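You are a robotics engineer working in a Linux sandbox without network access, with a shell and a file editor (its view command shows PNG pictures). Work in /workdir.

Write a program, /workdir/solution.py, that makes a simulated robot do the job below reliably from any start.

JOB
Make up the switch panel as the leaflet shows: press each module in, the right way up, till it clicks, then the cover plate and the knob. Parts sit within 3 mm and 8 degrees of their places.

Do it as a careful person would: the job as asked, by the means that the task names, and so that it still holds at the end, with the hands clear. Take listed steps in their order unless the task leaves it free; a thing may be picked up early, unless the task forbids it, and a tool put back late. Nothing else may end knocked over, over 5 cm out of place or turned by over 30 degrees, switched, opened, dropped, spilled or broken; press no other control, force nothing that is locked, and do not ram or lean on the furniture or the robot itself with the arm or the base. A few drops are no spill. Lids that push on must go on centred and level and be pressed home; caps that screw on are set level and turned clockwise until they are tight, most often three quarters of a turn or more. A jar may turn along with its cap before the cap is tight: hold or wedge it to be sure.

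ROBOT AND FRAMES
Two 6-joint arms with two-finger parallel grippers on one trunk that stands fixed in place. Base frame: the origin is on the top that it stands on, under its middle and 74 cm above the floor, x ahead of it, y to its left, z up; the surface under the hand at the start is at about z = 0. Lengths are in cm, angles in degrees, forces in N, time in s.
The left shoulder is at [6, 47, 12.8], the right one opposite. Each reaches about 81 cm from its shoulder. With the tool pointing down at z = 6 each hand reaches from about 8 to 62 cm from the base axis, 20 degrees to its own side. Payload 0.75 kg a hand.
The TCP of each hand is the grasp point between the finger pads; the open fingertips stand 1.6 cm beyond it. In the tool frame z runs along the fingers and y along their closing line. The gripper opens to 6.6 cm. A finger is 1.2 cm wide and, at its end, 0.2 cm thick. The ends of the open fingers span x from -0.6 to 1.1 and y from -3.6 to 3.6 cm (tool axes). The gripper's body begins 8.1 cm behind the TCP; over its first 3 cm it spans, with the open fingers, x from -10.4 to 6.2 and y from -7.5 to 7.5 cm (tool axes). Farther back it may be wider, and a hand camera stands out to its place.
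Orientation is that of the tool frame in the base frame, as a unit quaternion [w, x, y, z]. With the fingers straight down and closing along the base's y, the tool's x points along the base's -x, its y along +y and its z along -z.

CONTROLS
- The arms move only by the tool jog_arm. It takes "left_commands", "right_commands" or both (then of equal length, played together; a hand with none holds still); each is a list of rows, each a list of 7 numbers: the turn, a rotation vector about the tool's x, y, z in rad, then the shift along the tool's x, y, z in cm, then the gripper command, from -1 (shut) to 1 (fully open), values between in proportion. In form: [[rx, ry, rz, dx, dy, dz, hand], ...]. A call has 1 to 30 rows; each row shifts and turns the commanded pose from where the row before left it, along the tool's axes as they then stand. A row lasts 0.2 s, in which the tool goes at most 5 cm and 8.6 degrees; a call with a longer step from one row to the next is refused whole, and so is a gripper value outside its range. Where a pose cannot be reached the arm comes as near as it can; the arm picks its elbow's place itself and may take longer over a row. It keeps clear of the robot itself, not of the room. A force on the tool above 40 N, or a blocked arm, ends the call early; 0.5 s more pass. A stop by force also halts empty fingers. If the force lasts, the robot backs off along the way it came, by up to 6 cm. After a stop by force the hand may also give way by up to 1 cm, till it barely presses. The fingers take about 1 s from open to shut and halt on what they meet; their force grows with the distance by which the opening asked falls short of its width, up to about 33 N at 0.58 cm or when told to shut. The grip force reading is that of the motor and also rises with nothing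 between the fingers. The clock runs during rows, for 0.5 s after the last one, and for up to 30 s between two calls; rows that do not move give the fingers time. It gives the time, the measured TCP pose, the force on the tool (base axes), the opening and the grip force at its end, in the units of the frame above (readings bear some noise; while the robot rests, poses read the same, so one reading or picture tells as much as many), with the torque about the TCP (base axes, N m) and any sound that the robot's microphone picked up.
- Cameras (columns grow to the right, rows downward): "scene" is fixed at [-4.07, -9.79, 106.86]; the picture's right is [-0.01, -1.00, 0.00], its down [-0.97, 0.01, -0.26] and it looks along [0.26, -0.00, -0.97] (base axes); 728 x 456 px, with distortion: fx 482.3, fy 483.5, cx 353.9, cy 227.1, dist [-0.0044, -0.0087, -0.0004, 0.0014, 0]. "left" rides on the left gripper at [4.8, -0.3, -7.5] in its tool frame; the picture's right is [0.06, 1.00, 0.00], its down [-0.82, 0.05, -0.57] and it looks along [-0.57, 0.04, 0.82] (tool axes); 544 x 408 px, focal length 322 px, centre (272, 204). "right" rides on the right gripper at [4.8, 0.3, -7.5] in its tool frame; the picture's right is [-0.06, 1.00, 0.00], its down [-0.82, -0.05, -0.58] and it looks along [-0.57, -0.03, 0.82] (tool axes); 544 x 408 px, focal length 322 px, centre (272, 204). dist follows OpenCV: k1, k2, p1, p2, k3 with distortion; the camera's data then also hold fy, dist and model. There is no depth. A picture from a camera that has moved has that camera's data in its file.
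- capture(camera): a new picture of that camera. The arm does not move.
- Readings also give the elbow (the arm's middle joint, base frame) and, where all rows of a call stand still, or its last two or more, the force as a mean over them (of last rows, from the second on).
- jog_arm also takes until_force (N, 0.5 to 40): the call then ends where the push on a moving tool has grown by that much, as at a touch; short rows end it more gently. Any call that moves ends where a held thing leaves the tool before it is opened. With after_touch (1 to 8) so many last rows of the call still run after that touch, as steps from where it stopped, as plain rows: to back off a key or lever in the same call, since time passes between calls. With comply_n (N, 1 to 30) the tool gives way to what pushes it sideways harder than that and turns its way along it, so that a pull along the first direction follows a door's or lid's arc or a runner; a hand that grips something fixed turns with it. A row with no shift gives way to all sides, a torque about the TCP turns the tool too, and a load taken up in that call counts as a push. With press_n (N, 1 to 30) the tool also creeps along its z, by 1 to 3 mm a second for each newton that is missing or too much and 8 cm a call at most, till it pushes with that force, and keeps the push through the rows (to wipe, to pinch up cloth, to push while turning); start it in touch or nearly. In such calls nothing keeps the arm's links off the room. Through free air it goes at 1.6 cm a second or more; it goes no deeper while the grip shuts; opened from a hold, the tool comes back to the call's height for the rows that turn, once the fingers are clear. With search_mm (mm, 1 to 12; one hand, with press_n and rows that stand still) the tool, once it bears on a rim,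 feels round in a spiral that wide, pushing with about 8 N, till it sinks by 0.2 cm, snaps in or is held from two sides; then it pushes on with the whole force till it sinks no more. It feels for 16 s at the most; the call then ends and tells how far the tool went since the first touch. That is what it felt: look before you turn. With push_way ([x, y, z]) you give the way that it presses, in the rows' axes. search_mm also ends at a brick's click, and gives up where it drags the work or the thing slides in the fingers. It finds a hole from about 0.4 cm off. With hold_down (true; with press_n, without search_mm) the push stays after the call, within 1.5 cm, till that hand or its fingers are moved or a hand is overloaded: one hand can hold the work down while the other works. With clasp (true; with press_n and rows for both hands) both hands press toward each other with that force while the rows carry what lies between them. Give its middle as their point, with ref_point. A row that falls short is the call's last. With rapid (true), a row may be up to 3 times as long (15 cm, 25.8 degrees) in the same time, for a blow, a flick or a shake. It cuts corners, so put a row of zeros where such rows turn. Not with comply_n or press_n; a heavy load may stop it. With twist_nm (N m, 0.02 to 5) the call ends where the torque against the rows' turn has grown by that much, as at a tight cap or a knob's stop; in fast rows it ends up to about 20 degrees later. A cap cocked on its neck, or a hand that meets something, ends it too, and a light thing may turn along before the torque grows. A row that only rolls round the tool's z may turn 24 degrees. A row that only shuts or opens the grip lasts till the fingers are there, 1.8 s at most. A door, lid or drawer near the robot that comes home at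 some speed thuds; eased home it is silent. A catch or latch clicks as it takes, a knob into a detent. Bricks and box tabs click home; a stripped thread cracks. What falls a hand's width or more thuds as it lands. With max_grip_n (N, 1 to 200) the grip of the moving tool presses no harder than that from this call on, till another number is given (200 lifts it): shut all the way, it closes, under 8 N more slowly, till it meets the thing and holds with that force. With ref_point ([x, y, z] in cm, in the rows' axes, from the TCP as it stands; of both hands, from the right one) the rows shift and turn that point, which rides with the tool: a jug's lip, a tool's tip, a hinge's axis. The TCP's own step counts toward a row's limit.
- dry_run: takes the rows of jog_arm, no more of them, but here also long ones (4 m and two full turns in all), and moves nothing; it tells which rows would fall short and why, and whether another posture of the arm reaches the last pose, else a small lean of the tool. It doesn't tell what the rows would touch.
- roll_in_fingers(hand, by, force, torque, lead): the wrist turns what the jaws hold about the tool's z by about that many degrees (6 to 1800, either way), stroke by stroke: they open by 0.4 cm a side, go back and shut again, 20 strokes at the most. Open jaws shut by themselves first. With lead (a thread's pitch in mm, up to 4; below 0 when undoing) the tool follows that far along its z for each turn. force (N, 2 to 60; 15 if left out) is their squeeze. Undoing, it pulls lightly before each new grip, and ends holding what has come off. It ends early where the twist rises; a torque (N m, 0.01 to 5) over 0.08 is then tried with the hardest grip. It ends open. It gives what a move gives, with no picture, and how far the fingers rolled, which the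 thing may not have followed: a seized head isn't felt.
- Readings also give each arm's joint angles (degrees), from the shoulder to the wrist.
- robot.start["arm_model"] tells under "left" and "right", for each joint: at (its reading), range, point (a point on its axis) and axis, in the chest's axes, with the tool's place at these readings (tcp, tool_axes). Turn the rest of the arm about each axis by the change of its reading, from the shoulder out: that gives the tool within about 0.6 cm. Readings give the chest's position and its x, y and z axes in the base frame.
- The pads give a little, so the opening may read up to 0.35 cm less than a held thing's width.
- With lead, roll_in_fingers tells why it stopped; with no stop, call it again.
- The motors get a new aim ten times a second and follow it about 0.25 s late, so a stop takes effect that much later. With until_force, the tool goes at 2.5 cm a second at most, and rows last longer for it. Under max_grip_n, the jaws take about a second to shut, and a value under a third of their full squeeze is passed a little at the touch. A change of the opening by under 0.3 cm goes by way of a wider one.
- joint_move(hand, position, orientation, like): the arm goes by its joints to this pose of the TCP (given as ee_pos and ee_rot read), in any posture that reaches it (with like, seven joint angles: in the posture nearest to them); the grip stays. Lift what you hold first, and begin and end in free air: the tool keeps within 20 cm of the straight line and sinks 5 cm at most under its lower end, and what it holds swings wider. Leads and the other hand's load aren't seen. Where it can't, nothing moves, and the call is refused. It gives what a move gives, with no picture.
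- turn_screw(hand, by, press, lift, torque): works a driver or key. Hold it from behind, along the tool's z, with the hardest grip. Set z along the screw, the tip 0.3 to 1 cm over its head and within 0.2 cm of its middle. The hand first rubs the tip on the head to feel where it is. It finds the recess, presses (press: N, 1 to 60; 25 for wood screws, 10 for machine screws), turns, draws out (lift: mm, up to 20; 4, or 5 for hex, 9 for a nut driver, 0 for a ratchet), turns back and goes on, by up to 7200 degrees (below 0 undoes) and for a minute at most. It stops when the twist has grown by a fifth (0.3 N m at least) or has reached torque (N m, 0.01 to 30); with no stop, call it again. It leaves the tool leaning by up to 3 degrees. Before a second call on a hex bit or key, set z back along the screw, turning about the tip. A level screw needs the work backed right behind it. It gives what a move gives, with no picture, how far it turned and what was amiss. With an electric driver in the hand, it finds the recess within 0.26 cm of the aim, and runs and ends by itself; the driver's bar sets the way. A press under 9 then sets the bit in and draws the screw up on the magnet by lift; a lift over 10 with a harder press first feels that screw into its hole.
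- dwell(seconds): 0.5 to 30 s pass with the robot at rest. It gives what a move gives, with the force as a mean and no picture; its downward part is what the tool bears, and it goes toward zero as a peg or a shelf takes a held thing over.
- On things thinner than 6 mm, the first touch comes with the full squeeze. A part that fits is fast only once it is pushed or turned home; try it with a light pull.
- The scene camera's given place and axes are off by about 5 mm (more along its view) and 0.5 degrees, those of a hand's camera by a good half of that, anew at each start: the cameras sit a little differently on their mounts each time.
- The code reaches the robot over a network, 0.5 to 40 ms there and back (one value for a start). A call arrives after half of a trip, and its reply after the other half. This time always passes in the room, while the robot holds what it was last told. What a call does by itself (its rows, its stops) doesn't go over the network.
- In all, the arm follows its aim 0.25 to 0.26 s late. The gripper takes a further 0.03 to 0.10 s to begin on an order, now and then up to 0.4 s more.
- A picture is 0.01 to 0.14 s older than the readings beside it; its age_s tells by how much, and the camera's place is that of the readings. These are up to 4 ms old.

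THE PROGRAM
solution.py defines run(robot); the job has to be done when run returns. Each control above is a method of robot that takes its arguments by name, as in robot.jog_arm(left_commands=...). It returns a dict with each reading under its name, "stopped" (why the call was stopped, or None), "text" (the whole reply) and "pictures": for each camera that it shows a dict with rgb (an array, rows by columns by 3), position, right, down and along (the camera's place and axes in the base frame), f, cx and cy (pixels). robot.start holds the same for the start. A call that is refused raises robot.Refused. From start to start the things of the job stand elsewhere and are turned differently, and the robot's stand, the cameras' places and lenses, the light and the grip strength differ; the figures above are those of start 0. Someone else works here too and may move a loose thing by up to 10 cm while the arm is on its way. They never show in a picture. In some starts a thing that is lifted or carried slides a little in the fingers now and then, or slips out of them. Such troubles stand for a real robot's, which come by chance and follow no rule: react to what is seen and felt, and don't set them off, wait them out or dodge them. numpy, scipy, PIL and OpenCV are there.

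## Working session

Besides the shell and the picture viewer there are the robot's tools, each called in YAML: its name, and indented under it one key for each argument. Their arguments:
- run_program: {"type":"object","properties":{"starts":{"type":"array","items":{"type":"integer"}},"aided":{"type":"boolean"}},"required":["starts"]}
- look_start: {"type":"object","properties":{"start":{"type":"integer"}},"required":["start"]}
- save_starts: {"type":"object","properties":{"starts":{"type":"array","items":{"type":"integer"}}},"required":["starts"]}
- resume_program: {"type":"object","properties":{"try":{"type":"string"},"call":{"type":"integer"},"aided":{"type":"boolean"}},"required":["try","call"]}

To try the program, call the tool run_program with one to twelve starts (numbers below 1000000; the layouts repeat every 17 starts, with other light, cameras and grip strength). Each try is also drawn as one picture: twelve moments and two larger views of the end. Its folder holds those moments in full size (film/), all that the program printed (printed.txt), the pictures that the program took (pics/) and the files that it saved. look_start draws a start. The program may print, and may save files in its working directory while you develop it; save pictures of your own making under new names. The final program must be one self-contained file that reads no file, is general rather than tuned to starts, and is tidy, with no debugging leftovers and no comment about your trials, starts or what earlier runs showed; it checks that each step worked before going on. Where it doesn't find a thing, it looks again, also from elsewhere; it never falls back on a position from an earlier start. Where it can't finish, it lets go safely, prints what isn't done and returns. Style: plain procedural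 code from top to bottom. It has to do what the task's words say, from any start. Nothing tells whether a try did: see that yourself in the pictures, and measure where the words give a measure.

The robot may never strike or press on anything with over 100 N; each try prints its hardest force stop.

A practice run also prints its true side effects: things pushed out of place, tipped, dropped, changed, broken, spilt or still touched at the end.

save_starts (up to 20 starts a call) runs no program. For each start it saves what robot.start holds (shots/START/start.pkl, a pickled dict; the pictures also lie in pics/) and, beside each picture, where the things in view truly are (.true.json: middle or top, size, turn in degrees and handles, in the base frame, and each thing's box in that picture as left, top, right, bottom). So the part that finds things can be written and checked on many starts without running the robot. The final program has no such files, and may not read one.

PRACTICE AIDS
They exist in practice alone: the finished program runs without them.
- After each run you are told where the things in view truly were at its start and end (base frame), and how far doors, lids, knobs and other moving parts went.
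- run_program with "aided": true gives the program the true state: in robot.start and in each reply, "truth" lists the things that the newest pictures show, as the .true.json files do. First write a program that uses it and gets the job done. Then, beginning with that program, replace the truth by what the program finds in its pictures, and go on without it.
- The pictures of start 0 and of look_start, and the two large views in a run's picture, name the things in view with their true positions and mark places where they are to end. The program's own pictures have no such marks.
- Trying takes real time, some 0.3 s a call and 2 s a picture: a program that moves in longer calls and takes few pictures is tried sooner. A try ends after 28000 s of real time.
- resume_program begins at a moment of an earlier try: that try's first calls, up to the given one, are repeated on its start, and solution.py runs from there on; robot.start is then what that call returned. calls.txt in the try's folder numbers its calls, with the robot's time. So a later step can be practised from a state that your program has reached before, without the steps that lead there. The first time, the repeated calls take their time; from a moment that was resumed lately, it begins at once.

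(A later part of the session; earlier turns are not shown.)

```bash
cd /workdir && cat src/e_room.py src/f_look.py
```

```text
# ---------------------------------------------------------------- keeping clear of things

CARRY_HEIGHT = 13.5
RISE = 3.5


def block(x, y, z):
    return np.array(list(itertools.product(x, y, z)), float)


def column(radius, low, high, x=0.0, y=0.0):
    return np.vstack([disc(radius, low, x, y, 12), disc(radius, high, x, y, 12)])


def fingers(width):
    """Both fingers as convex bodies in the tool's frame, as far back as the hand's camera sees them."""
    one = np.vstack([block((-0.2, 0.75), (0, 0.2), (1.6,)), block((-2.15, 2.7), (0.25, 2), (-5,)),
                     block((-2.15, 2.7), (0.25, 8), (-5.5,))]) + (0, width / 2, 0)
    return [one, one * (1, -1, 1)]


GRIPPER = [block((-4, 4), (-7.5, 7.5), (-14, -8.1)), block((-10.4, -4), (-4, 4), (-14, -8.1)),
           block((4, 6.8), (-2.6, 2.6), (-12, -6.6)), column(4.5, -24, -14)]
GRIPPER_SKIN = np.vstack([block(np.linspace(low[0], high[0], 4), np.linspace(low[1], high[1], 5), (low[2], high[2]))
                          for low, high in ((body.min(0), body.max(0)) for body in GRIPPER[:3])] + GRIPPER[3:])


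def part_hull(kind, place):
    return carry(place, np.vstack(BODIES[kind]))


def arm_hulls(arm):
    upper, fore, tool = links(arm, arm["q"] + arm["errors"][:6])
    hulls = [carry(upper, np.vstack([column(5, -5, 5), column(5.8, 23, 35, x=5)])), carry(fore, column(4.5, -4, 34))]
    return hulls + [carry(tool, body) for body in GRIPPER + fingers(arm["width"])]


def fixture_hulls(job):
    """The camera mast, the feet of the arms, the leaflet, the cover plate's rest, and the panel on its board."""
    hulls = [np.vstack([disc(2.5, 7), disc(2.5, 58, -17)]), block((-14, -9), (-5.8, 5.8), (55, 61)), column(5.2, 0, 5),
             column(3.4, 0, 11)]
    for y in (-47, 47):
        hulls += [column(10.2, 0, 1.6, 6, y), column(6.5, 0, 9, 6, y), column(4.5, 0, 17, 6, y),
                  block((-14.5, 6), (y - 5.5, y + 5.5), (0, 7))]
    hulls.append(carry(job["leaflet"], np.vstack([block((-21.5, 21.5), (-0.5, 19.8), (0,)),
                                                  block((-21.5, 21.5), (9, 10.3), (27,))])))
    hulls += [carry(rest, block((-8.5, 8.5), (-8, 8), (0, 0.9))) for rest in job["rests"]]
    hulls.append(carry(job["frame"], block((-12.5, 12.5), (-9.9, 9.9), (-FRAME_TOP, 1.5 - FRAME_TOP))))
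    hulls.append(carry(job["frame"], block((-10.4, 10.4), (-7.8, 7.8), (-FRAME_TOP, 0.8 * job["cover_home"]))))
    return hulls + [part_hull(slot["kind"], job["frame"] @ seat(slot)) for slot in job["slots"] if slot["home"]]


def faces_of(hulls):
    """Faces of the convex bodies round these sets of points, and where each body's faces begin."""
    faces = [np.unique(ConvexHull(hull).equations.round(4), axis=0) for hull in hulls]
    return np.vstack(faces), np.cumsum([0] + [len(f) for f in faces[:-1]])


def obstacles(job, arm=None, but=None):
    """The bodies on the table; with an arm, the other arm too."""
    hulls = fixture_hulls(job)
    hulls += [carry(part["place"], body) for part in without(job["parts"], but) for body in BODIES[part["kind"]]]
    return faces_of(hulls + [hull for other in job["arms"] if arm and other is not arm for hull in arm_hulls(other)])


def distances(bodies, points):
    faces, firsts = bodies
    return np.maximum.reduceat(points @ faces[:, :3].T + faces[:, 3], firsts, axis=1).min(1)


def finger_skin(width):
    back = np.array([0, 0.8, 1.6, 2.6, 4, 6, 8])
    return np.array([(TIP[0] + x * (0.5 + 0.29 * b), side * (width / 2 + y * (0.2 + 0.27 * b)), TIP[2] - b)
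                     for b in back for x in (-1, 1) for y in (0, 1) for side in (-1, 1)])


def room_for(arm, bodies, tool, extra):
    """Least distance from any obstacle of the gripper, the forearm and some more points of the tool's frame."""
    fore = links(arm, angles(arm, tool))[1]
    return min(distances(bodies, carry(tool, GRIPPER_SKIN)).min() - 0.7, distances(bodies, carry(tool, extra)).min(),
               distances(bodies, carry(fore, block((0,), (0,), range(0, 31, 5)))).min() - 5)


def raised(tool, height):
    return moved(z=max(0.0, height - tool[2, 3])) @ tool


def over(tool, height=RISE):
    """Where a low pose (or each of many) is come at from: straight above it, but from farther out near an arm's foot."""
    x, y, closing = tool[..., 0, 3] - 6, tool[..., 1, 3] - 47 * np.sign(tool[..., 1, 3]), tool[..., :3, 1]
    way = np.stack([x, y, 0 * x], -1) * (np.clip((18 - np.hypot(x, y)) / 6, 0, 0.7) / np.hypot(x, y))[..., None]
    result = tool.copy()
    result[..., :3, 3] += height * (way - closing * (way * closing).sum(-1, keepdims=True) + (0, 0, 1))
    return result


def hover(tool):
    """The pose at carrying height that leads to a low pose (or each of many): first over it, then back along the fingers."""
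    result = over(tool)
    back = np.maximum(0, CARRY_HEIGHT - result[..., 2:3, 3]) / np.maximum(-result[..., 2:3, 2], 0.3)
    result[..., :3, 3] -= back * result[..., :3, 2]
    return result


def rise(arm):
    """Take the tool up to carrying height. False if the robot stopped on the way."""
    tool = true_tool(arm)
    if tool[2, 3] > CARRY_HEIGHT - 1.5:
        return True
    path = straight(tool, over(tool), 1.5) + straight(over(tool), hover(tool), 2.5)
    if not can_follow(arm, angles(arm, np.array(path)), 1):
        path = [swung(arm, tool, (CARRY_HEIGHT - tool[2, 3]) * share) for share in eased(8)]
    return follow(arm, path)


def sweep(arm, start, goal):
    """Poses along a move of the joints in step, kept from sinking on the way."""
    q0, q1 = angles(arm, start), angles(arm, goal)
    probes = [links(arm, q)[2] for q in np.linspace(q0, q1, 7)]
    steps = np.array([gap(b, a) for a, b in zip(probes, probes[1:])])
    rows = 6 * max(np.linalg.norm(steps[:, 3:], axis=1).max() / 4.3, np.linalg.norm(steps[:, :3], axis=1).max() / 7.8)
    return [raised(links(arm, q0 + s * (q1 - q0))[2], start[2, 3] + s * (goal[2, 3] - start[2, 3]))
            for s in eased(int(1.36 * rows) + 2)]


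def drawn_in(arm, tool, radius, height):
    """The tool at the same swing and roll of the arm, but upright and at another distance and height."""
    q = angles(arm, tool)
    swing = pose((0, 0, arm["side"] * q[0]), shoulder(arm) * (1, 1, 0))
    return swing @ pose((0, 180, 0), (radius, 0, height)) @ turned(z=arm["side"] * q[5])


def travel(job, arm, goal, opening=None):
    """Bring the tool to a pose at carrying height or above, round whatever is in the way. False if it isn't there."""
    if not rise(arm):
        return False
    if opening is not None:
        arm["opening"] = min(opening, FULL_OPENING)
    if not arm["aim_known"]:
        reset_aim(arm)
    start, bodies = true_tool(arm), obstacles(job, arm)
    extra = finger_skin(arm["width"])
    if arm["held"]:
        extra = np.vstack([extra, part_hull(arm["held"]["kind"], arm["held"]["in_hand"])])
    wanted = min(2.5, room_for(arm, bodies, start, extra), room_for(arm, bodies, goal, extra)) - 0.5
    best = (-np.inf, None)
    detours = [[drawn_in(arm, end, radius, height) for end in (start, goal)]
               for radius, height in ((36, 17), (30, 20), (24, 26))]
    for stops in [[]] + [detour[k] for detour in detours for k in (np.s_[:1], np.s_[1:], np.s_[:])]:
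        legs = [sweep(arm, a, b) for a, b in zip([start] + stops, stops + [goal])]
        path = np.array([tool for leg in legs for tool in leg])
        if not can_follow(arm, angles(arm, path), 2):
            continue
        room = min(room_for(arm, bodies, tool, extra) for tool in path)
        best = max(best, (room, legs), key=lambda option: option[0])
        if room > wanted:
            break
    return best[0] > min(wanted, 0.5) and all(follow(arm, leg) for leg in best[1])


def park(job, arm, swing=0):
    """Draw the hand back to its own side. False if it isn't there."""
    goal = pose((0, 0, arm["side"] * swing), shoulder(arm) * (1, 1, 0)) @ pose((0, 180, 0), (25, 0, 27))
    goal = goal @ turned(z=arm["side"] * np.clip(arm["q"][5], -60, 60))
    return any(norm((goal - true_tool(arm))[:3, 3]) < 4 or travel(job, arm, goal) for _ in range(3))


def go_to(job, arm, goal, opening=None):
    """Travel to a pose once the other arm is out of the way."""
    return all(park(job, other) for other in job["arms"] if other is not arm) and travel(job, arm, goal, opening)

# ---------------------------------------------------------------- looking


def look(arm):
    """A new picture from the hand's camera, with the fingers blanked out."""
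    picture = listen(arm["sounds"], arm["robot"].capture(camera=arm["hand"]))["pictures"][arm["hand"]]
    view = make_view(picture, true_camera(arm, arm["q"], arm["errors"]))
    margin = 4 if len(arm["sightings"]) > 3 else 14
    return masked(view, [carry(true_tool(arm), finger) for finger in fingers(arm["width"])], margin)


def panel_solids(job):
    """The frame with what is in it so far."""
    faces = [(carry(seat(slot), points), paint) for slot in job["slots"] if slot["home"]
             for points, paint in FACES[slot["kind"]]]
    if job["cover_home"]:
        return SOLIDS["cover"] + [(points, paint) for points, paint in faces if SHADE[paint] < 1]
    holes = [hole for hole, slot in zip(SOLIDS["frame"][1:], job["slots"]) if not slot["home"]]
    return SOLIDS["frame"][:1] + holes + faces


def viewpoints(job, arm, count):
    """Tool poses that look at the frame and together tell most about the errors of the arm."""
    bodies, centre, options = obstacles(job), job["frame"][:3, 3], []
    x, y, _ = centre - shoulder(arm)
    for distance, roll, (tilt, bearing) in itertools.product(
            (19, 27), range(-150, 151, 50), [(0, 0), (20, 0), (35, 0), (45, 0), (22, 90), (22, -90), (15, 180), (35, 45), (35, -45)]):
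        tool = turned(z=np.degrees(np.arctan2(y, x)) + bearing) @ turned(y=180 - tilt) @ turned(z=bearing + roll)
        ray = carry(tool, (-0.42, 0, 0.91))
        tool[:3, 3] = centre - distance * ray - carry(tool, arm["mount"][:3, 3])
        q = angles(arm, tool)
        if ray[2] < -0.55 and tool[2, 3] > CARRY_HEIGHT and in_range(q, 5) and room_for(arm, bodies, tool, finger_skin(6.6)) > 4:
            seen = inverse(true_camera(arm, q, np.zeros(12))) @ job["frame"]
            slopes = [gap(true_camera(arm, q, step) @ seen, job["frame"]) * 100 for step in np.eye(12) * 0.01]
            slopes = np.vstack([slopes, np.eye(6)[2:]]).T / SIGHTING_NOISE[:, None]
            options.append((tool, slopes.T @ slopes, q[5]))
    known, chosen = np.diag(np.r_[ERROR_SIZES, FRAME_DOUBT] ** -2.0), []
    while options and len(chosen) < count:
        chosen.append(options.pop(int(np.argmax([np.linalg.slogdet(known + told)[1] for _, told, _ in options]))))
        known = known + chosen[-1][1]
    return [tool for tool, _, _ in sorted(chosen, key=lambda option: option[2])]


ERROR_SIZES = np.array([0.7, 0.7, 0.7, 2, 2, 2, 0.3, 0.3, 0.3, 0.3, 0.3, 0.3])
FRAME_DOUBT = np.array([1.5, 1.5, 1.5, 0.05])
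SIGHTING_NOISE = np.array([0.12, 0.12, 0.1, 0.04, 0.04, 0.04])


def solve_errors(job):
    """Errors of both arms, and the frame's pose, that agree best with all sightings of the frame."""
    def frame(values):
        return moved(*values[25:]) @ job["frame_in_scene"] @ turned(z=values[24])

    def misses(values):
        result = [values / np.r_[ERROR_SIZES, ERROR_SIZES, FRAME_DOUBT]]
        for arm, errors in zip(job["arms"], (values[:12], values[12:24])):
            result += [gap(true_camera(arm, q, errors) @ seen, frame(values)) / SIGHTING_NOISE for q, seen in arm["sightings"]]
        return np.concatenate(result)

    found = least_squares(misses, np.r_[job["arms"][0]["errors"], job["arms"][1]["errors"], six(
        inverse(job["frame_in_scene"]) @ job["frame"])[2], gap(job["frame"], job["frame_in_scene"])[3:]],
        loss="soft_l1", f_scale=2, max_nfev=12).x
    job["arms"][0]["errors"], job["arms"][1]["errors"], job["frame"] = found[:12], found[12:24], frame(found)


def sight_frame(job, arm, view, q):
    """Add the frame's pose in a picture, taken at the joint readings q, to the arm's sightings. False if it doesn't show.

    The slots look alike, so the fit is also tried a slot or two to either side.
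    """
    frame, solids = job["frame"], panel_solids(job)
    view["place"] = true_camera(arm, q, arm["errors"])
    starts = [frame @ pose((0, 0, yaw), (0, 0, z)) for yaw in range(-9, 10, 3) for z in (-1.5, 0, 1.5)]
    start = best_shift(view, solids, starts, 100 if len(arm["sightings"]) < 3 else 24)
    fit = best_of([fit_edges(view, solids, frame, frame, (9, 9, 9, 5, 5, 5), start @ moved(x=slots * PITCH),
                             (10, 8, 6, 4, 3, 2, 2)) for slots in range(-2, 3)], "share")
    trace("sighting", arm["hand"], fit["share"], gap(fit["place"], frame))
    if fit["share"] > 0.83:
        arm["sightings"].append((q, inverse(view["place"]) @ fit["place"]))
        solve_errors(job)
    return fit["share"] > 0.83


def calibrate(job, arm):
    """Learn how far the joint readings and the camera's mount are off, by looking at the frame from several sides."""
    missed = []
    for tool in viewpoints(job, arm, 7):
        if go_to(job, arm, tool):
            view = look(arm)
            if not sight_frame(job, arm, view, arm["q"]):
                missed.append((view, arm["q"]))
    for view, q in missed:
        sight_frame(job, arm, view, q)
    return len(arm["sightings"]) > 4


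def notice_parts(job, view, arm=None):
    """Bring the list of loose parts up to date with a picture."""
    hulls = fixture_hulls(job) + [hull for other in job["arms"] if other is not arm for hull in arm_hulls(other)]
    kept = [part for part in job["parts"] if part["kind"] == "cover" or "searched" in part]
    hulls += [part_hull(part["kind"], part["place"]) for part in kept]
    if arm and arm["held"]:
        hulls.append(part_hull(arm["held"]["kind"], true_tool(arm) @ arm["held"]["in_hand"]))
    table = masked(view, hulls, 2)
    found = find_parts(view, table, job["upset"])
    for old in [part for part in job["parts"] if part["kind"] != "cover" and "searched" not in part]:
        new = min(found, key=lambda part: norm(place_of(part) - place_of(old)), default=None)
        apart = norm(place_of(new) - place_of(old)) if new else np.inf
        if apart < 2.5:
            if old["blur"] < 0.7 * new["blur"] and (apart < 1.2 or new["shown"] < 0.97):
                found = without(found, new)
                kept.append(old)
        else:
            around = carry(inverse(view["place"]), place_of(old) + disc(2.5, 0))
            plain_to_see = around[:, 2].min() > 3 and sample(table["free"], pixels(view, around)[None]).min() > 0.99
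            if not plain_to_see or norm(around.mean(0)) / view["f"] > (0.4 if arm is None else 0.09):
                kept.append(old)
    job["parts"] = kept + found


def look_from_above(job):
    """A new picture from the scene camera, with the arms blanked out."""
    picture = listen(job["sounds"], job["robot"].capture(camera="scene"))["pictures"]["scene"]
    view = make_view(picture, moved(*gap(job["frame"], job["frame_in_scene"])[3:]) @ given_place(picture))
    return masked(view, [hull for arm in job["arms"] for hull in arm_hulls(arm)], 1)


def find_cover(job, view):
    """Bring the place of the loose cover plate up to date with a picture from above. At first it lies on a rest."""
    panel = carry(job["frame"], block((-10.4, 10.4), (-7.8, 7.8), (-FRAME_TOP, 1.3)))
    score, place = match_plate(masked(view, [panel], 1), 2.4, cover_weights, range(-180, 0, 3))
    place = place @ moved(z=-0.8)
    fit = fit_edges(view, SOLIDS["cover"], place, place, (0.1, 0.1, 3, 1, 1, 0.05), reaches=(4, 3, 2))
    place, share = fit["place"], fit["share"]
    trace("cover", score, share, six(place))
    if score > 0.3 and share > 0.6:
        job["rests"] = job["rests"] or [moved(z=-place[2, 3]) @ place]
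        if norm((place - job["rests"][0])[:2, 3]) > 9:
            place[2, 3] = 0
        job["parts"] = [part for part in job["parts"] if part["kind"] != "cover"]
        job["parts"].append({"kind": "cover", "place": place, "blur": 0.25})


def survey(job, swing=0):
    """Draw both arms aside and note all loose parts that show from above."""
    for arm in job["arms"]:
        park(job, arm, swing)
    view = look_from_above(job)
    if not job["cover_home"] and not any(part["kind"] == "cover" and "searched" in part for part in job["parts"]):
        find_cover(job, view)
    notice_parts(job, view)
    trace("parts", [(part["kind"], *part["place"][:2, 3].round().tolist()) for part in job["parts"]])


def see_panel(job, view, target, kind, places):
    """Where a target on the frame shows in a picture, past a part at any of these places; None if it doesn't."""
    view = masked(view, [np.vstack([carry(place, body) for place in places]) for body in BODIES[kind]], 4)
    solids, near = panel_solids(job), job["frame"] @ moved(*target[:2, 3])
    fit = fit_edges(view, solids, job["frame"], near, (0.3, 0.3, 0.5, 0.3, 0.3, 0.2),
                    best_shift(view, solids, [job["frame"]], 12), (6, 4, 3, 2, 2))
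    trace("panel", fit["share"], gap(fit["place"] @ inverse(job["frame"]) @ near, near))
    return fit["place"] @ target if fit["share"] > 0.4 else None


def see_held(arm, view, sunk=False):
    """Bring the pose of the held part in the fingers up to date. False if it doesn't show there.

    It is taken to be where it was first seen, unless it fits clearly better as it may have slid or turned since.
    """
    held, tool = arm["held"], true_tool(arm)
    solids, pivot = (FACES if sunk else SOLIDS)[held["kind"]], tool @ moved(TIP[0], 0, 0.8)
    if held["kind"] != "cover":
        view, solids = unmasked(view), creased(solids)
    first = "first_seen" not in held
    expected, loose = tool @ held["in_hand" if first else "first_seen"], (1, 3, 1, 0.4, 0.15, 0.4)
    if first:
        kept = fit_edges(view, solids, expected, pivot, (0.5, 0.3, 0.5, 0.15, 0.15, 0.1), reaches=(7, 5, 3, 2, 2))
    else:
        kept = fit_edges(view, solids, expected, pivot, (0.3, 0.3, 0.3, 0.03, 0.03, 0.03), reaches=(3, 2, 2))
    slid = fit_edges(view, solids, expected, pivot, loose)
    if max(kept["share"], slid["share"]) < 0.75:
        for pitch in range(-70, 71, 10):
            starts = [pivot @ pose((0, pitch, 0), (0, 0, z)) @ inverse(pivot) @ expected for z in (-0.8, -0.4, 0, 0.4, 0.9)]
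            slid = best_of([slid, fit_edges(view, solids, best_shift(view, solids, starts, 28), pivot, loose)])
        slid = best_of([slid, fit_edges(view, solids, slid["place"], pivot, loose, reaches=(4, 3, 2))])
    fit = slid if slid["share"] > 0.6 and slid["support"] > 1.15 * kept["support"] + 2 else kept
    trace("held" if fit is kept else "SLID", kept["share"], slid["share"], six(inverse(pivot) @ fit["place"] @ inverse(expected) @ pivot))
    held["in_hand"] = inverse(tool) @ fit["place"]
    if first or fit is slid:
        held["first_seen"] = held["in_hand"]
    return fit["share"] > 0.4


def look_at(job, spot, count=1, distance=24):
    """Note the loose parts round a spot with the hands' cameras, from so many sides. Gives the pictures."""
    bodies, options, views = obstacles(job), [], []
    for arm, tilt, roll in itertools.product(job["arms"], (0, 20, 40), range(-135, 136, 45)):
        x, y, _ = spot - shoulder(arm)
        tool = turned(z=np.degrees(np.arctan2(y, x))) @ turned(y=180 - tilt) @ turned(z=roll)
        ray = carry(tool, (-0.35, 0, 0.94))
        tool[:3, 3] = spot - distance * ray - carry(tool, arm["mount"][:3, 3])
        if tool[2, 3] > CARRY_HEIGHT and in_range(angles(arm, tool), 5) and room_for(arm, bodies, tool, finger_skin(FULL_OPENING)) > 2:
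            options.append((ray[2] + np.hypot(x, y) / 100 + abs(roll) / 2000, arm, tool, spot - distance * ray))
    for attempt in range(count + 2):
        options.sort(key=lambda option: option[0] + sum(max(0, 0.6 - norm(option[3] - view["place"][:3, 3]) / distance)
                                                        for view in views))
        if options and len(views) < count:
            _, arm, tool, _ = options.pop(0)
            if go_to(job, arm, tool, FULL_OPENING):
                views.append(look(arm))
                notice_parts(job, views[-1], arm)
    return views
```

```bash
cd /workdir && cat src/f_search.py src/g_plan.py harness.py resume.py
```

```text
# ---------------------------------------------------------------- searching for a part that has fallen and may lie anyhow

SEARCH_REACH = 9.0


def upward_ways(count):
    """So many directions, spread evenly over the upper half of a sphere."""
    z, around = (np.arange(count) + 0.5) / count, np.arange(count) * 2.39996
    return np.stack([np.sqrt(1 - z * z) * np.cos(around), np.sqrt(1 - z * z) * np.sin(around), z], 1)


def wire(shape, spacing):
    """Points along a shape's edges, from its middle, and the way that the edge runs at each."""
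    half, uprights = half_width(shape), []
    if shape == "cover":
        rings = [slab(10.37, 7.77, 0.8), slab(9.08, 2.33, 0.8, y=ROW_Y), slab(9.08, 2.33, 0.8, y=-ROW_Y)]
    elif shape == "knob":
        rings = [disc(1.165, z, count=12) for z in (0, 1.55)]
    else:
        rings = [slab(half - 0.15, 1.78, 0.1)] + [slab(half - 0.04, 2.23, z) for z in (BODY_HEIGHT, FACE_HEIGHT)]
        uprights = [*zip(rings[0], rings[0] + (0, 0, BODY_HEIGHT - 0.1)), *zip(*rings[1:])]
    points, ways = [], []
    for start, end in [edge for ring in rings for edge in zip(ring, np.roll(ring, 1, 0))] + uprights:
        count = max(1, round(norm(end - start) / spacing))
        points += [start + (end - start) * (index + 0.5) / count for index in range(count)]
        ways += count * [(end - start) / norm(end - start)]
    return np.array(points) - middle(shape), np.array(ways)


def edge_planes(view, points, blur):
    """For points of the world: how clear an edge shows there, and the normal of the plane through it and the camera."""
    grey = cv2.GaussianBlur(np.log(view["smooth"][..., :2].mean(2) + 20), (0, 0), 0.7)
    slope = (cv2.Sobel(grey, cv2.CV_32F, 1, 0) + 1j * cv2.Sobel(grey, cv2.CV_32F, 0, 1)) / 8
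    doubled = slope ** 2 / (abs(slope) ** 2 + 0.012 ** 2) * view["strange"]
    doubled = cv2.GaussianBlur(np.dstack([doubled.real, doubled.imag]).astype(np.float32), (0, 0), blur)
    local = carry(inverse(view["place"]), points)
    real, imaginary = np.moveaxis(sample(doubled, pixels(view, local)), -1, 0)
    angle = np.arctan2(imaginary, real) / 2
    normals = np.cross(local, np.stack([-np.sin(angle), np.cos(angle), 0 * angle], -1)) @ view["place"][:3, :3].T
    normals /= np.linalg.norm(normals, axis=-1, keepdims=True)
    return np.minimum(np.hypot(real, imaginary) * max(2, blur), 1), normals.astype(np.float32)


def likely_places(views, bodies, shape, spot, count):
    """Poses round a spot in which the shape's edges run through free space where two or more pictures show edges."""
    step, turn_step = (0.6, 5) if shape == "cover" else (0.3, 12)
    points, runs = wire(shape, 3 * step)
    margin, ways = int(np.linalg.norm(points, axis=1).max() / step) + 1, upward_ways(64).astype(np.float32)
    side = np.arange(-SEARCH_REACH - margin * step, SEARCH_REACH + margin * step, step)
    grid = np.stack(np.meshgrid(np.arange(0, 12.6, step), side + spot[1], side + spot[0], indexing="ij")[::-1], -1)
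    room = np.array([distances(bodies, level.reshape(-1, 3)) for level in grid]).reshape(grid.shape[:3])
    seen = [edge_planes(view, grid.reshape(-1, len(side), 3), 0.5 * step * view["f"] / norm(view["place"][:3, 3] - spot))
            for view in views]
    votes = []
    for way in ways:
        each = np.array([clear * np.maximum(0, 1 - (normals @ way / 0.3) ** 2) for clear, normals in seen])
        pairs = np.maximum(0, each.sum(0) ** 2 - (each ** 2).sum(0)).reshape(room.shape) * (room > 0.25)
        votes.append(np.pad((70 * np.sqrt(pairs)).astype(np.uint16), ((margin, margin), (0, 0), (0, 0))))
    ups = upward_ways(20000 // turn_step ** 2)
    turns = [turned(z=np.degrees(np.arctan2(y, x))) @ turned(y=np.degrees(np.arccos(z))) @ turned(z=roll)
             for x, y, z in (ups[ups[:, 2] > 0.7] if shape == "cover" else np.vstack([ups, -ups]))
             for roll in range(0, 1 if shape == "knob" else 180, turn_step)]
    inner = np.s_[:int(9 / step), margin:-margin, margin:-margin]
    best, which = np.zeros(room[inner].shape, np.uint16), np.zeros(room[inner].shape, int)
    for index, turn in enumerate(turns):
        total = np.zeros_like(best)
        for (x, y, z), way in zip(np.round(carry(turn, points) / step).astype(int) + margin, abs(carry(turn, runs) @ ways.T).argmax(1)):
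            total += votes[way][z:z + len(best), y:y + best.shape[1], x:x + best.shape[2]]
        which[total > best] = index
        np.maximum(best, total, out=best)
    order = np.argsort(best * (room[inner] > 0.1), axis=None)[:-20000:-1]
    chosen = []
    for centre, index in zip(grid[inner].reshape(-1, 3)[order], which.ravel()[order]):
        place = moved(*centre) @ turns[index]
        near = [other for other in chosen if norm(other[:3, 3] - centre) < 7 * step]
        if len(near) < 4 and all(norm(other[:3, 3] - centre) > 3 * step or other[:3, 2] @ place[:3, 2] < 0.8 for other in near):
            chosen.append(place)
        if len(chosen) == count:
            break
    return [place @ moved(*-middle(shape)) for place in chosen]


def fit_views(views, kind, place):
    """A part near this pose that lays its outlines on the edges of several pictures at once."""
    for reaches in ((7, 5), (4, 3), (3, 2), (2, 2)):
        centre, slack = moved(*carry(place, middle(kind))), np.array([1, 1, 1, 0.04, 0.04, 0.04]) * reaches[0]
        fits = [fit_edges(view, faceted(kind), place, centre, slack, reaches=reaches) for view in views]
        supports = [max(fit["support"], 0) + 0.01 for fit in fits]
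        step = np.average([six(inverse(centre) @ fit["place"] @ inverse(place) @ centre) for fit in fits], 0, supports)
        place = centre @ pose(step[:3], step[3:]) @ inverse(centre) @ place
    shares = [fit["share"] for fit in fits if fit["share"]]
    return {"kind": kind, "place": place, "support": sum(supports), "share": np.mean(shares) if len(shares) > 2 else 0.0}


def aligned(job, view):
    """The view with its camera's place corrected by the panel, and a map of the pixels that are off the panel's own edges."""
    fit = fit_edges(view, panel_solids(job), job["frame"], job["frame"], (0.3, 0.3, 0.5, 0.3, 0.3, 0.2), reaches=(6, 4, 3, 2))
    view = dict(view, place=job["frame"] @ inverse(fit["place"]) @ view["place"]) if fit["share"] > 0.5 else view
    strange = view["free"].copy()
    for points, _ in panel_solids(job):
        at = np.clip(world_pixels(view, carry(job["frame"], points)), -4000, 4000)
        cv2.polylines(strange, [cv2.convexHull(np.round(at).astype(np.int32))], True, 0, 5)
    return dict(view, strange=strange)


def covers(one, other):
    """Whether the other part's middle lies in or at the one; a cover plate stands for itself only."""
    if other["kind"] == "cover":
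        return one["kind"] == "cover"
    return distances(faces_of([part_hull(one["kind"], one["place"])]), place_of(other)[None])[0] < 1


def sift(job, views, shape, spot):
    """The parts that several pictures show near a spot: any of this shape, and those that are noted there but in doubt."""
    sure = [part for part in job["parts"] if part["kind"] == "cover" != shape or upright(part["place"]) and part["blur"] < 0.12]
    bodies, centre = obstacles(dict(job, parts=sure)), moved(*middle(shape))
    fits = [fit_views(views, shape, place) for place in likely_places(views, bodies, shape, spot, 200)]
    fits += [fit_views(views, shape, fit["place"] @ centre @ pose(turn) @ inverse(centre))
             for fit in sorted(fits, key=lambda fit: -fit["support"])[:5]
             for turn in Rotation.create_group("O").as_rotvec(degrees=True)]
    fits += [fit_views(views, part["kind"], part["place"]) for part in job["parts"]
             if part["kind"] != "cover" and norm(place_of(part) - spot) < 15]
    found = []
    for fit in sorted(fits, key=lambda fit: -fit["support"]):
        points = carry(fit["place"], wire(fit["kind"], 0.9)[0] + middle(fit["kind"]))
        borne = -1.6 < min(distances(bodies, points).min(), points[:, 2].min()) < 1.2
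        if fit["share"] > 0.7 and borne and not any(covers(other, fit) for other in found):
            found.append(fit)
    return [fit for fit in found if fit["kind"] == "cover" or not any(covers(fit, part) for part in sure)]


def search(job, spot, kind):
    """Look from four sides for a part of this kind near a spot. What shows there takes the place of what was in doubt."""
    views = [aligned(job, view) for view in look_at(job, spot, 4, 30 if kind == "cover" else 24)]
    if len(views) < 3:
        return
    found = sift(job, views, shape_of(kind), spot)
    job["parts"] = [part for part in job["parts"] if part["blur"] < 0.3 or norm(place_of(part) - spot) > 15]
    for part in found:
        if part["kind"] not in ("cover", "knob") and upright(part["place"]):
            part["kind"], part["place"], _ = max((read_face(view, shape_of(part["kind"]), part["place"]) for view in views),
                                                 key=lambda reading: reading[2])
        trace("FOUND", part["kind"], part["support"], part["share"], place_of(part), six(part["place"])[:3])
        job["parts"] = [other for other in job["parts"] if not covers(part, other)] + [dict(part, blur=0.05, searched=True)]


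def panel_spots(job):
    return list(carry(job["frame"], block((-5, 5), (-4, 4), (0,))))


def is_new(looks, how, where):
    """Whether a look isn't on a list of those taken; it is then put on it."""
    new = not any(how == earlier and norm(where - there) < 3 for earlier, there in looks)
    looks += new * [(how, where)]
    return new


def look_further(job, kind):
    """Take the next look for a part of this kind. False once all have been taken.

    The first is from above; then come near looks at the parts that may have been mistaken, looks from above
    with the arms elsewhere, near looks all over the table, and searches on the panel and on the table.
    """
    job["upset"] |= len(job["looked"]) > 0
    alike = [part for part in job["parts"] if shape_of(part["kind"]) == shape_of(kind) and part["blur"] > 0.04]
    doubtful = sorted(alike, key=lambda part: -part["blur"]) + [part for part in job["parts"] if part["blur"] > 0.1]
    origin = job["frame"][:3, 3] if job["fell"] is None else job["fell"]
    grid = sorted(block(range(-6, 51, 14), range(-56, 57, 14), (1.5,)), key=lambda spot: norm(spot - origin))
    looks = [(survey, 0)] + [(look_at, place_of(part)) for part in doubtful if "cover" not in (kind, part["kind"])]
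    for how, where in looks + [(survey, 45), (survey, -45)] + [(look_at, spot) for spot in grid if kind != "cover"]:
        if is_new(job["looked"], how, where):
            trace("LOOK FURTHER", kind, how.__name__, where)
            how(job, where)
            return True
    for spot in panel_spots(job) + [spot for spot in grid if norm(spot - origin) < 42]:
        if is_new(job["searched"], shape_of(kind), spot):
            trace("LOOK FURTHER", kind, "search", spot)
            search(job, spot, kind)
            return True
    return False


def still_loose(job, kind):
    """How many parts of this kind's shape are not yet in their places."""
    kinds = [slot["kind"] for slot in job["slots"] if not slot["home"]] + ["knob"] + ["cover"] * (not job["cover_home"])
    return sum(shape_of(other) == shape_of(kind) for other in kinds)


def find_lost(job):
    """Look for a part that has left the fingers or isn't where it was let go, and make sure that it isn't on the panel."""
    kind, spot = job["lost"]["kind"], place_of(job["lost"]) * (1, 1, 0) + (0, 0, 3.5)
    job.update(lost=None, upset=True, fell=spot, looked=[], searched=[])
    survey(job)
    search(job, spot, kind)
    for spot in panel_spots(job):
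        noted = sum(shape_of(part["kind"]) == shape_of(kind) and part["blur"] < 0.4 for part in job["parts"])
        if noted < still_loose(job, kind) and is_new(job["searched"], shape_of(kind), spot):
            search(job, spot, kind)

# ---------------------------------------------------------------- choosing a hand, a grip and a way

MOVE_COST = 5.0
NEAR_FOOT = 21.0
PLAY = 1.1


def grip(level, yaw, lean, depth, width, cost=0.0, aside=0.0):
    """A way to hold a part. The fingers close along its y, turned by yaw, and reach by depth past a level of it."""
    tool = turned(z=yaw) @ moved(aside, 0, level) @ turned(y=180 + lean) @ moved(*-TIP + (0, 0, depth))
    return {"tool": tool, "width": width, "cost": cost + abs(aside)}


def grips(part):
    """All ways to hold a part. A module that is turned to face the camera hides its body, which costs a little."""
    kind = part["kind"]
    if kind == "cover":
        return [grip(0.4, yaw, lean, depth, 2.7, risk, aside) for yaw in (0, 180) for lean in range(-32, 33, 8)
                for depth, risk in ((0.65, 0), (0.1, 4)) for aside in (0, -1.5, 1.5, -3, 3)]
    near_foot = np.hypot(part["place"][0, 3] - 6, abs(part["place"][1, 3]) - 47) < 16
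    if kind == "knob":
        leans = range(-48, 49, 8) if upright(part["place"]) else range(-180, 180, 15)
        return [grip(0.8, yaw, lean, depth, 2.36, risk) for yaw in range(0, 360, 10 if near_foot else 30) for lean in leans
                for depth, risk in ((0.5, 0), (0.2, 2))]
    found, across = [], 2 * half_width(kind) - 0.05
    for yaw in (0, 180, 90, 270):
        plate, body, length, cost = (across, across - 0.2, 4.5, 2.5) if yaw % 180 else (4.5, 3.6, across, 0.0)
        for lean in range(-56, 57, 8):
            hiding = 0.04 * max(0, lean)
            found += [grip(2.62, yaw, lean, depth, plate, cost + hiding + risk) for depth, risk in ((1.4, 0), (0.8, 1), (0.4, 4))]
            found += [grip(2.62, yaw, lean, 0.6, plate, cost + hiding + 2, share * length)
                      for share in (-0.3, -0.15, 0.15, 0.3) if near_foot]
        if not upright(part["place"]):
            found += [grip(2.62, yaw, side * lean, 0.6, plate, cost + 1) for lean in range(64, 105, 8) for side in (-1, 1)]
            found += [grip(0.9, yaw, lean, 0.8, body, cost) for lean in range(124, 237, 8)]
    return found


def strain(arm, tools):
    """How awkward each pose is for the arm, with the way down to it; infinite where it can't be taken."""
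    low, high = angles(arm, tools), angles(arm, hover(tools))
    tilt = np.degrees(np.arccos(np.clip(-tools[..., 2, 2], -1, 1)))
    corners = np.array([(-10.4, 0, -8.1, 1), (6.8, 0, -6.6, 1), (-0.2, 0, 1.6, 1), (0.75, 0, 1.6, 1)])
    over_table = np.all(tools[..., 2, :] @ corners.T > (0.8, 0.8, -0.05, -0.05), axis=-1)
    from_foot = np.linalg.norm((tools[..., :3, 3] - 5 * tools[..., :3, 2] - shoulder(arm))[..., :2], axis=-1)
    from_foot -= 4 * abs(np.sin(np.radians(low[..., 5])))
    cost = ((tilt / 17) ** 2 + np.maximum(0, 55 - np.minimum(low, high)[..., 2]) / 10 + 6 * abs(tools[..., 2, 1])
            + np.maximum(0, abs(low[..., 5]) - 120) / 40 + np.maximum(0, 35 - low[..., 4]) / 10
            + 2.5 * np.maximum(0, 14.5 - from_foot))
    errors = arm["errors"][:6]
    usable = in_range(low - errors, 2) & in_range(high - errors, 2) & over_table & (tilt < 58) & (abs(tools[..., 2, 1]) < 0.5)
    return np.where(usable, cost, np.inf)


def allowed(arm, tool, opening):
    """Whether the robot, which keeps well clear of its own foot, would take the hand to this pose with a little to spare."""
    outward = (tool[:3, 3] - shoulder(arm)) * (1, 1, 0)
    if norm(outward) > NEAR_FOOT:
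        return True
    path = sweep(arm, true_tool(arm), hover(tool))[::-4][::-1]
    path += [moved(*outward * -0.5 / norm(outward)) @ low for low in (over(tool), tool)]
    aims = [q + lead(arm, q, np.zeros(6)) for q in angles(arm, np.array(path)) - arm["errors"][:6]]
    tools = [links(arm, aim)[2] for aim in [arm["aim"]] + aims]
    rows = [row(start, end, min(opening, FULL_OPENING)) for start, end in zip(tools, tools[1:])]
    try:
        text = arm["robot"].dry_run(**{arm["hand"] + "_commands": rows})["text"]
    except arm["robot"].Refused:
        return True
    return all(int(number) < len(rows) - 1 for number in re.findall(r"\d+", text.split("(")[0]))


def crowding(job, arm, bodies, tool, opening):
    """How near to other things the hand comes there and on the way down; infinite if it touches.

    Poses like those that have failed before cost more.
    """
    skin = finger_skin(opening)
    tips = min(distances(bodies, carry(at, skin)).min() for at in (tool, over(tool, RISE / 2)))
    room = min(room_for(arm, bodies, at, skin[skin[:, 2] < -3]) for at in (tool, over(tool), hover(tool)))
    if min(tips, room) < 0.05 or not allowed(arm, tool, opening):
        return np.inf
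    failures = sum(norm(gap(tool, other)[3:]) < 2.5 and norm(gap(tool, other)[:3]) < 20 for other in job["failed"])
    return 8 * max(0, 0.4 - tips) + 2 * max(0, 1.5 - room) + 3 * failures


def free_places(bodies, kind, turns):
    """Poses on clear spots of the table, as near to both arms as may be."""
    spots = block(np.arange(4, 50, 2), np.arange(-36, 37, 2), (0,))
    room = distances(bodies, spots + (0, 0, 1))
    far = np.hypot(spots[:, 0] - 6, abs(spots[:, 1]) + 47) - 1.5 * np.minimum(room, 10)
    chosen = []
    for spot in spots[np.argsort(far)][room[np.argsort(far)] > 4.6]:
        if len(chosen) < 10 and all(norm(spot - other) > 6 for other in chosen):
            chosen.append(spot)
    rests = [resting(kind, turned(z=yaw) @ turn, 0, 0) for yaw in range(0, 360, 30) for turn in turns]
    return [moved(*spot) @ rest for spot in chosen for rest in rests]


def plan(job, part, goals, holder, by_stages, limit):
    """The first move in the cheapest chain that brings a part to one of the goals; None if all cost over a limit.

    Without goals it is to stand anywhere on the table, upright or so that it rights itself. By stages, it may be put down
    on the way, to be taken by the other hand or in another grip. Room for the hand is checked only for chains that look best.
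    """
    kind, bodies = part["kind"], obstacles(job, but=part)
    tips = [turned(x=23), turned(x=-23)] + [turned(y=23), turned(y=-23)] * (kind in WIDE + ("knob",))
    ends = goals or free_places(bodies, kind, [np.eye(4)] + tips)
    turns = [np.eye(4)] if goals else SIDES.get(shape_of(kind), [])
    places = np.array(ends + (free_places(bodies, kind, turns) if by_stages else []) + [part["place"]])
    options = grips(part)
    tools = places @ np.array([option["tool"] for option in options])[:, None]
    hands = [(arm, option) for arm in job["arms"] for option in options]
    costs = np.vstack([strain(arm, tools) for arm in job["arms"]]) + [[option["cost"] / 2] for _, option in hands]
    checked = set()
    if holder:
        hands.append((holder, {"tool": inverse(part["in_hand"]), "width": part["width"]}))
        costs[:, -1] = np.inf
        costs = np.vstack([costs, np.r_[strain(holder, places[:-1] @ hands[-1][1]["tool"]), 0]])
        checked.add((len(hands) - 1, len(places) - 1))
    leans = np.array([option["tool"][2, 2] for _, option in hands])
    costs[leans > -np.cos(np.radians(36)), :len(goals)] = np.inf
    while ends:
        left = np.where(np.arange(len(places)) < len(ends), 50 * (1 - places[:, 2, 2]), np.inf)
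        for _ in range(4 if by_stages else 1):
            onward = costs[:, :-1] + left[:-1]
            totals = costs + onward.min(1)[:, None] + MOVE_COST
            left[len(ends):] = totals.min(0)[len(ends):]
        if left[-1] >= limit:
            break
        chain, at = [], len(places) - 1
        while at >= len(ends):
            hand = int(totals[:, at].argmin())
            chain += [(hand, at), (hand, int(onward[hand].argmin()))]
            at = chain[-1][1]
        if checked.issuperset(chain):
            hand, end = chain[1]
            return {"cost": left[-1], "part": part, "arm": hands[hand][0], "grip": hands[hand][1], "end": places[end],
                    "goal": end if end < len(goals) else None}
        for hand, at in set(chain) - checked:
            arm, option = hands[hand]
            play = 0.6 if at < len(goals) or kind == "cover" else PLAY
            costs[hand, at] += crowding(job, arm, bodies, places[at] @ option["tool"], option["width"] + play)
        checked.update(chain)
    return None


def best_plan(job, parts, goals, holder=None):
    """The cheapest plan for any of these parts, or None."""
    best = None
    for by_stages, part in itertools.product((False, True), parts):
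        limit = best["cost"] if best else 80
        if not by_stages or limit > 2 * MOVE_COST + 1 and part["kind"] != "cover":
            best = plan(job, part, goals, holder, by_stages, limit) or best
    return best


def press_pose(job, spot, opening):
    """The arm, and the pose of its tool, that can best press on a spot with the fingertips; None and None if none can."""
    bodies, options = obstacles(job), []
    for arm in job["arms"]:
        now, (x, y, _) = true_tool(arm), spot - shoulder(arm)
        tools = np.array([now] + [turned(z=np.degrees(np.arctan2(y, x))) @ turned(y=180 - tilt) @ turned(z=roll)
                                  for tilt in range(0, 41, 8) for roll in range(-150, 151, 15)])
        tools[:, :3, 3] = spot + (0, 0, 1) - tools[:, :3, :3] @ TIP
        options += [(cost + norm(gap(tool, now)[:3]) / 50 + norm(gap(tool, now)[3:]) / 15, arm, tool)
                    for cost, tool in zip(strain(arm, tools), tools) if cost < np.inf]
    options.sort(key=lambda option: option[0])
    return next(((arm, tool) for _, arm, tool in options if crowding(job, arm, bodies, tool, opening) < 4), (None, None))


# ---- practice harness
import pickle as _pickle, time as _time, traceback as _tb
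np.set_printoptions(precision=2, suppress=True, linewidth=220)
_LOG, _STATE = [], {"t": 0.0, "n": 0, "limit": 2600}
_KNOWN = ("stopped", "text", "time_s", "pictures", "truth", "chest", "left_", "right_", "left j", "right j")
def extras(reply):
    return {k: v for k, v in reply.items() if not k.startswith(_KNOWN) or k == "stopped" and v}
def trace(*a):
    line = f"{_STATE['n']:4d} {_STATE['t']:6.1f} " + " ".join(f"{x:.2f}" if isinstance(x, float) else str(x) for x in a)
    open("trace.txt", "a").write(line + "\n")
class _Robot:
    def __init__(self, robot): self._r = robot; self.start = robot.start; self.Refused = robot.Refused
    def __getattr__(self, name):
        def call(**k):
            if _STATE["t"] > _STATE["limit"]: raise RuntimeError("practice limit")
            r = getattr(self._r, name)(**k); _STATE["n"] += 1; _STATE["t"] = r.get("time_s", _STATE["t"])
            if name == "dry_run": trace("dry", r["text"][:150]); return r
            _STATE["last"] = r
            if r.get("stopped"): trace("STOPPED", name, r["stopped"])
            if name != "capture" and extras(r) or r.get("heard") and name == "capture": trace("extra", name, extras(r))
            return r
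        return call
_look, _follow, _run, _begin, _above = look, follow, run, begin, look_from_above
def _keep(view, **k):
    job = _STATE.get("job")
    _LOG.append(dict(k, tag="view", n=_STATE["n"], truth=_STATE["last"].get("truth"), rgb=cv2.imencode(".png", view["rgb"].astype(np.uint8))[1], free=cv2.imencode(".png", (view["free"] * 255).astype(np.uint8))[1],
        cam={key: view[key] for key in ("f", "fy", "cx", "cy", "dist", "place") if key in view},
        job=job and _pickle.dumps({key: v for key, v in job.items() if key not in ("robot", "arms", "looked")}), arms=job and _pickle.dumps([{key: v for key, v in a.items() if key not in ("robot",)} for a in job["arms"]])))
    return view
def look(arm): return _keep(_look(arm), hand=arm["hand"])
def look_from_above(job, *a, **k): _STATE["job"] = job; return _keep(_above(job, *a, **k), hand=None)
def follow(arm, path, learn=0.0, **k):
    q0, learned, known = arm["q"].copy(), arm["learned"].copy(), arm["aim_known"]; ok = _follow(arm, path, learn, **k); h = arm["hand"]
    _LOG.append(dict(tag="move", n=_STATE["n"], hand=h, q0=q0, q=arm["q"].copy(), aim=arm["aim"].copy(), path=[angles(arm, t) - arm["errors"][:6] for t in path], learn=learn, learned=learned, ok=ok, known=known, k=k, held=bool(arm["held"])))
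    return ok
def run(robot):
    t = _STATE["t0"] = _time.time(); c = _time.process_time()
    try: _run(_Robot(robot))
    except Exception: print(_tb.format_exc()[-150:]); trace(_tb.format_exc())
    finally:
        _pickle.dump(_LOG, open("log.pkl", "wb")); print(f"wall {_time.time() - t:.0f} cpu {_time.process_time() - c:.0f} sim {_STATE['t']:.0f} calls {_STATE['n']}")
import sys,pickle,base64,subprocess
run,n=sys.argv[1],int(sys.argv[2]); subprocess.run(['bash','build.sh'])
e=[e for e in pickle.load(open(f'runs/{run}/log.pkl','rb')) if e['tag']=='view' and e['n']==n][0]
blob=base64.b64encode(pickle.dumps((e['job'],e['arms']))).decode()
open('solution.py','a').write(f'''
import base64
_steps=list_steps
def begin(robot):
    j,a=_pickle.loads(base64.b64decode("{blob}")); job=_pickle.loads(j); job["robot"]=robot; job.setdefault("fell",None); job.setdefault("searched",[]); job["looked"]=[]; job["arms"]=_pickle.loads(a)
    for arm in job["arms"]: arm["robot"]=robot; arm["sounds"]=job["sounds"]
    _STATE["job"]=job; _STATE["n"]={n}
    for arm in job["arms"]: send(arm,[arm["aim"]])
    return job
def list_steps(job):
    return [dict(s, done=bool("slot" in s and s["slot"]["home"] or s["kind"]=="cover" and job["cover_home"])) for s in _steps(job)]
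'''+(open(sys.argv[3]).read() if len(sys.argv)>3 else ''))
```

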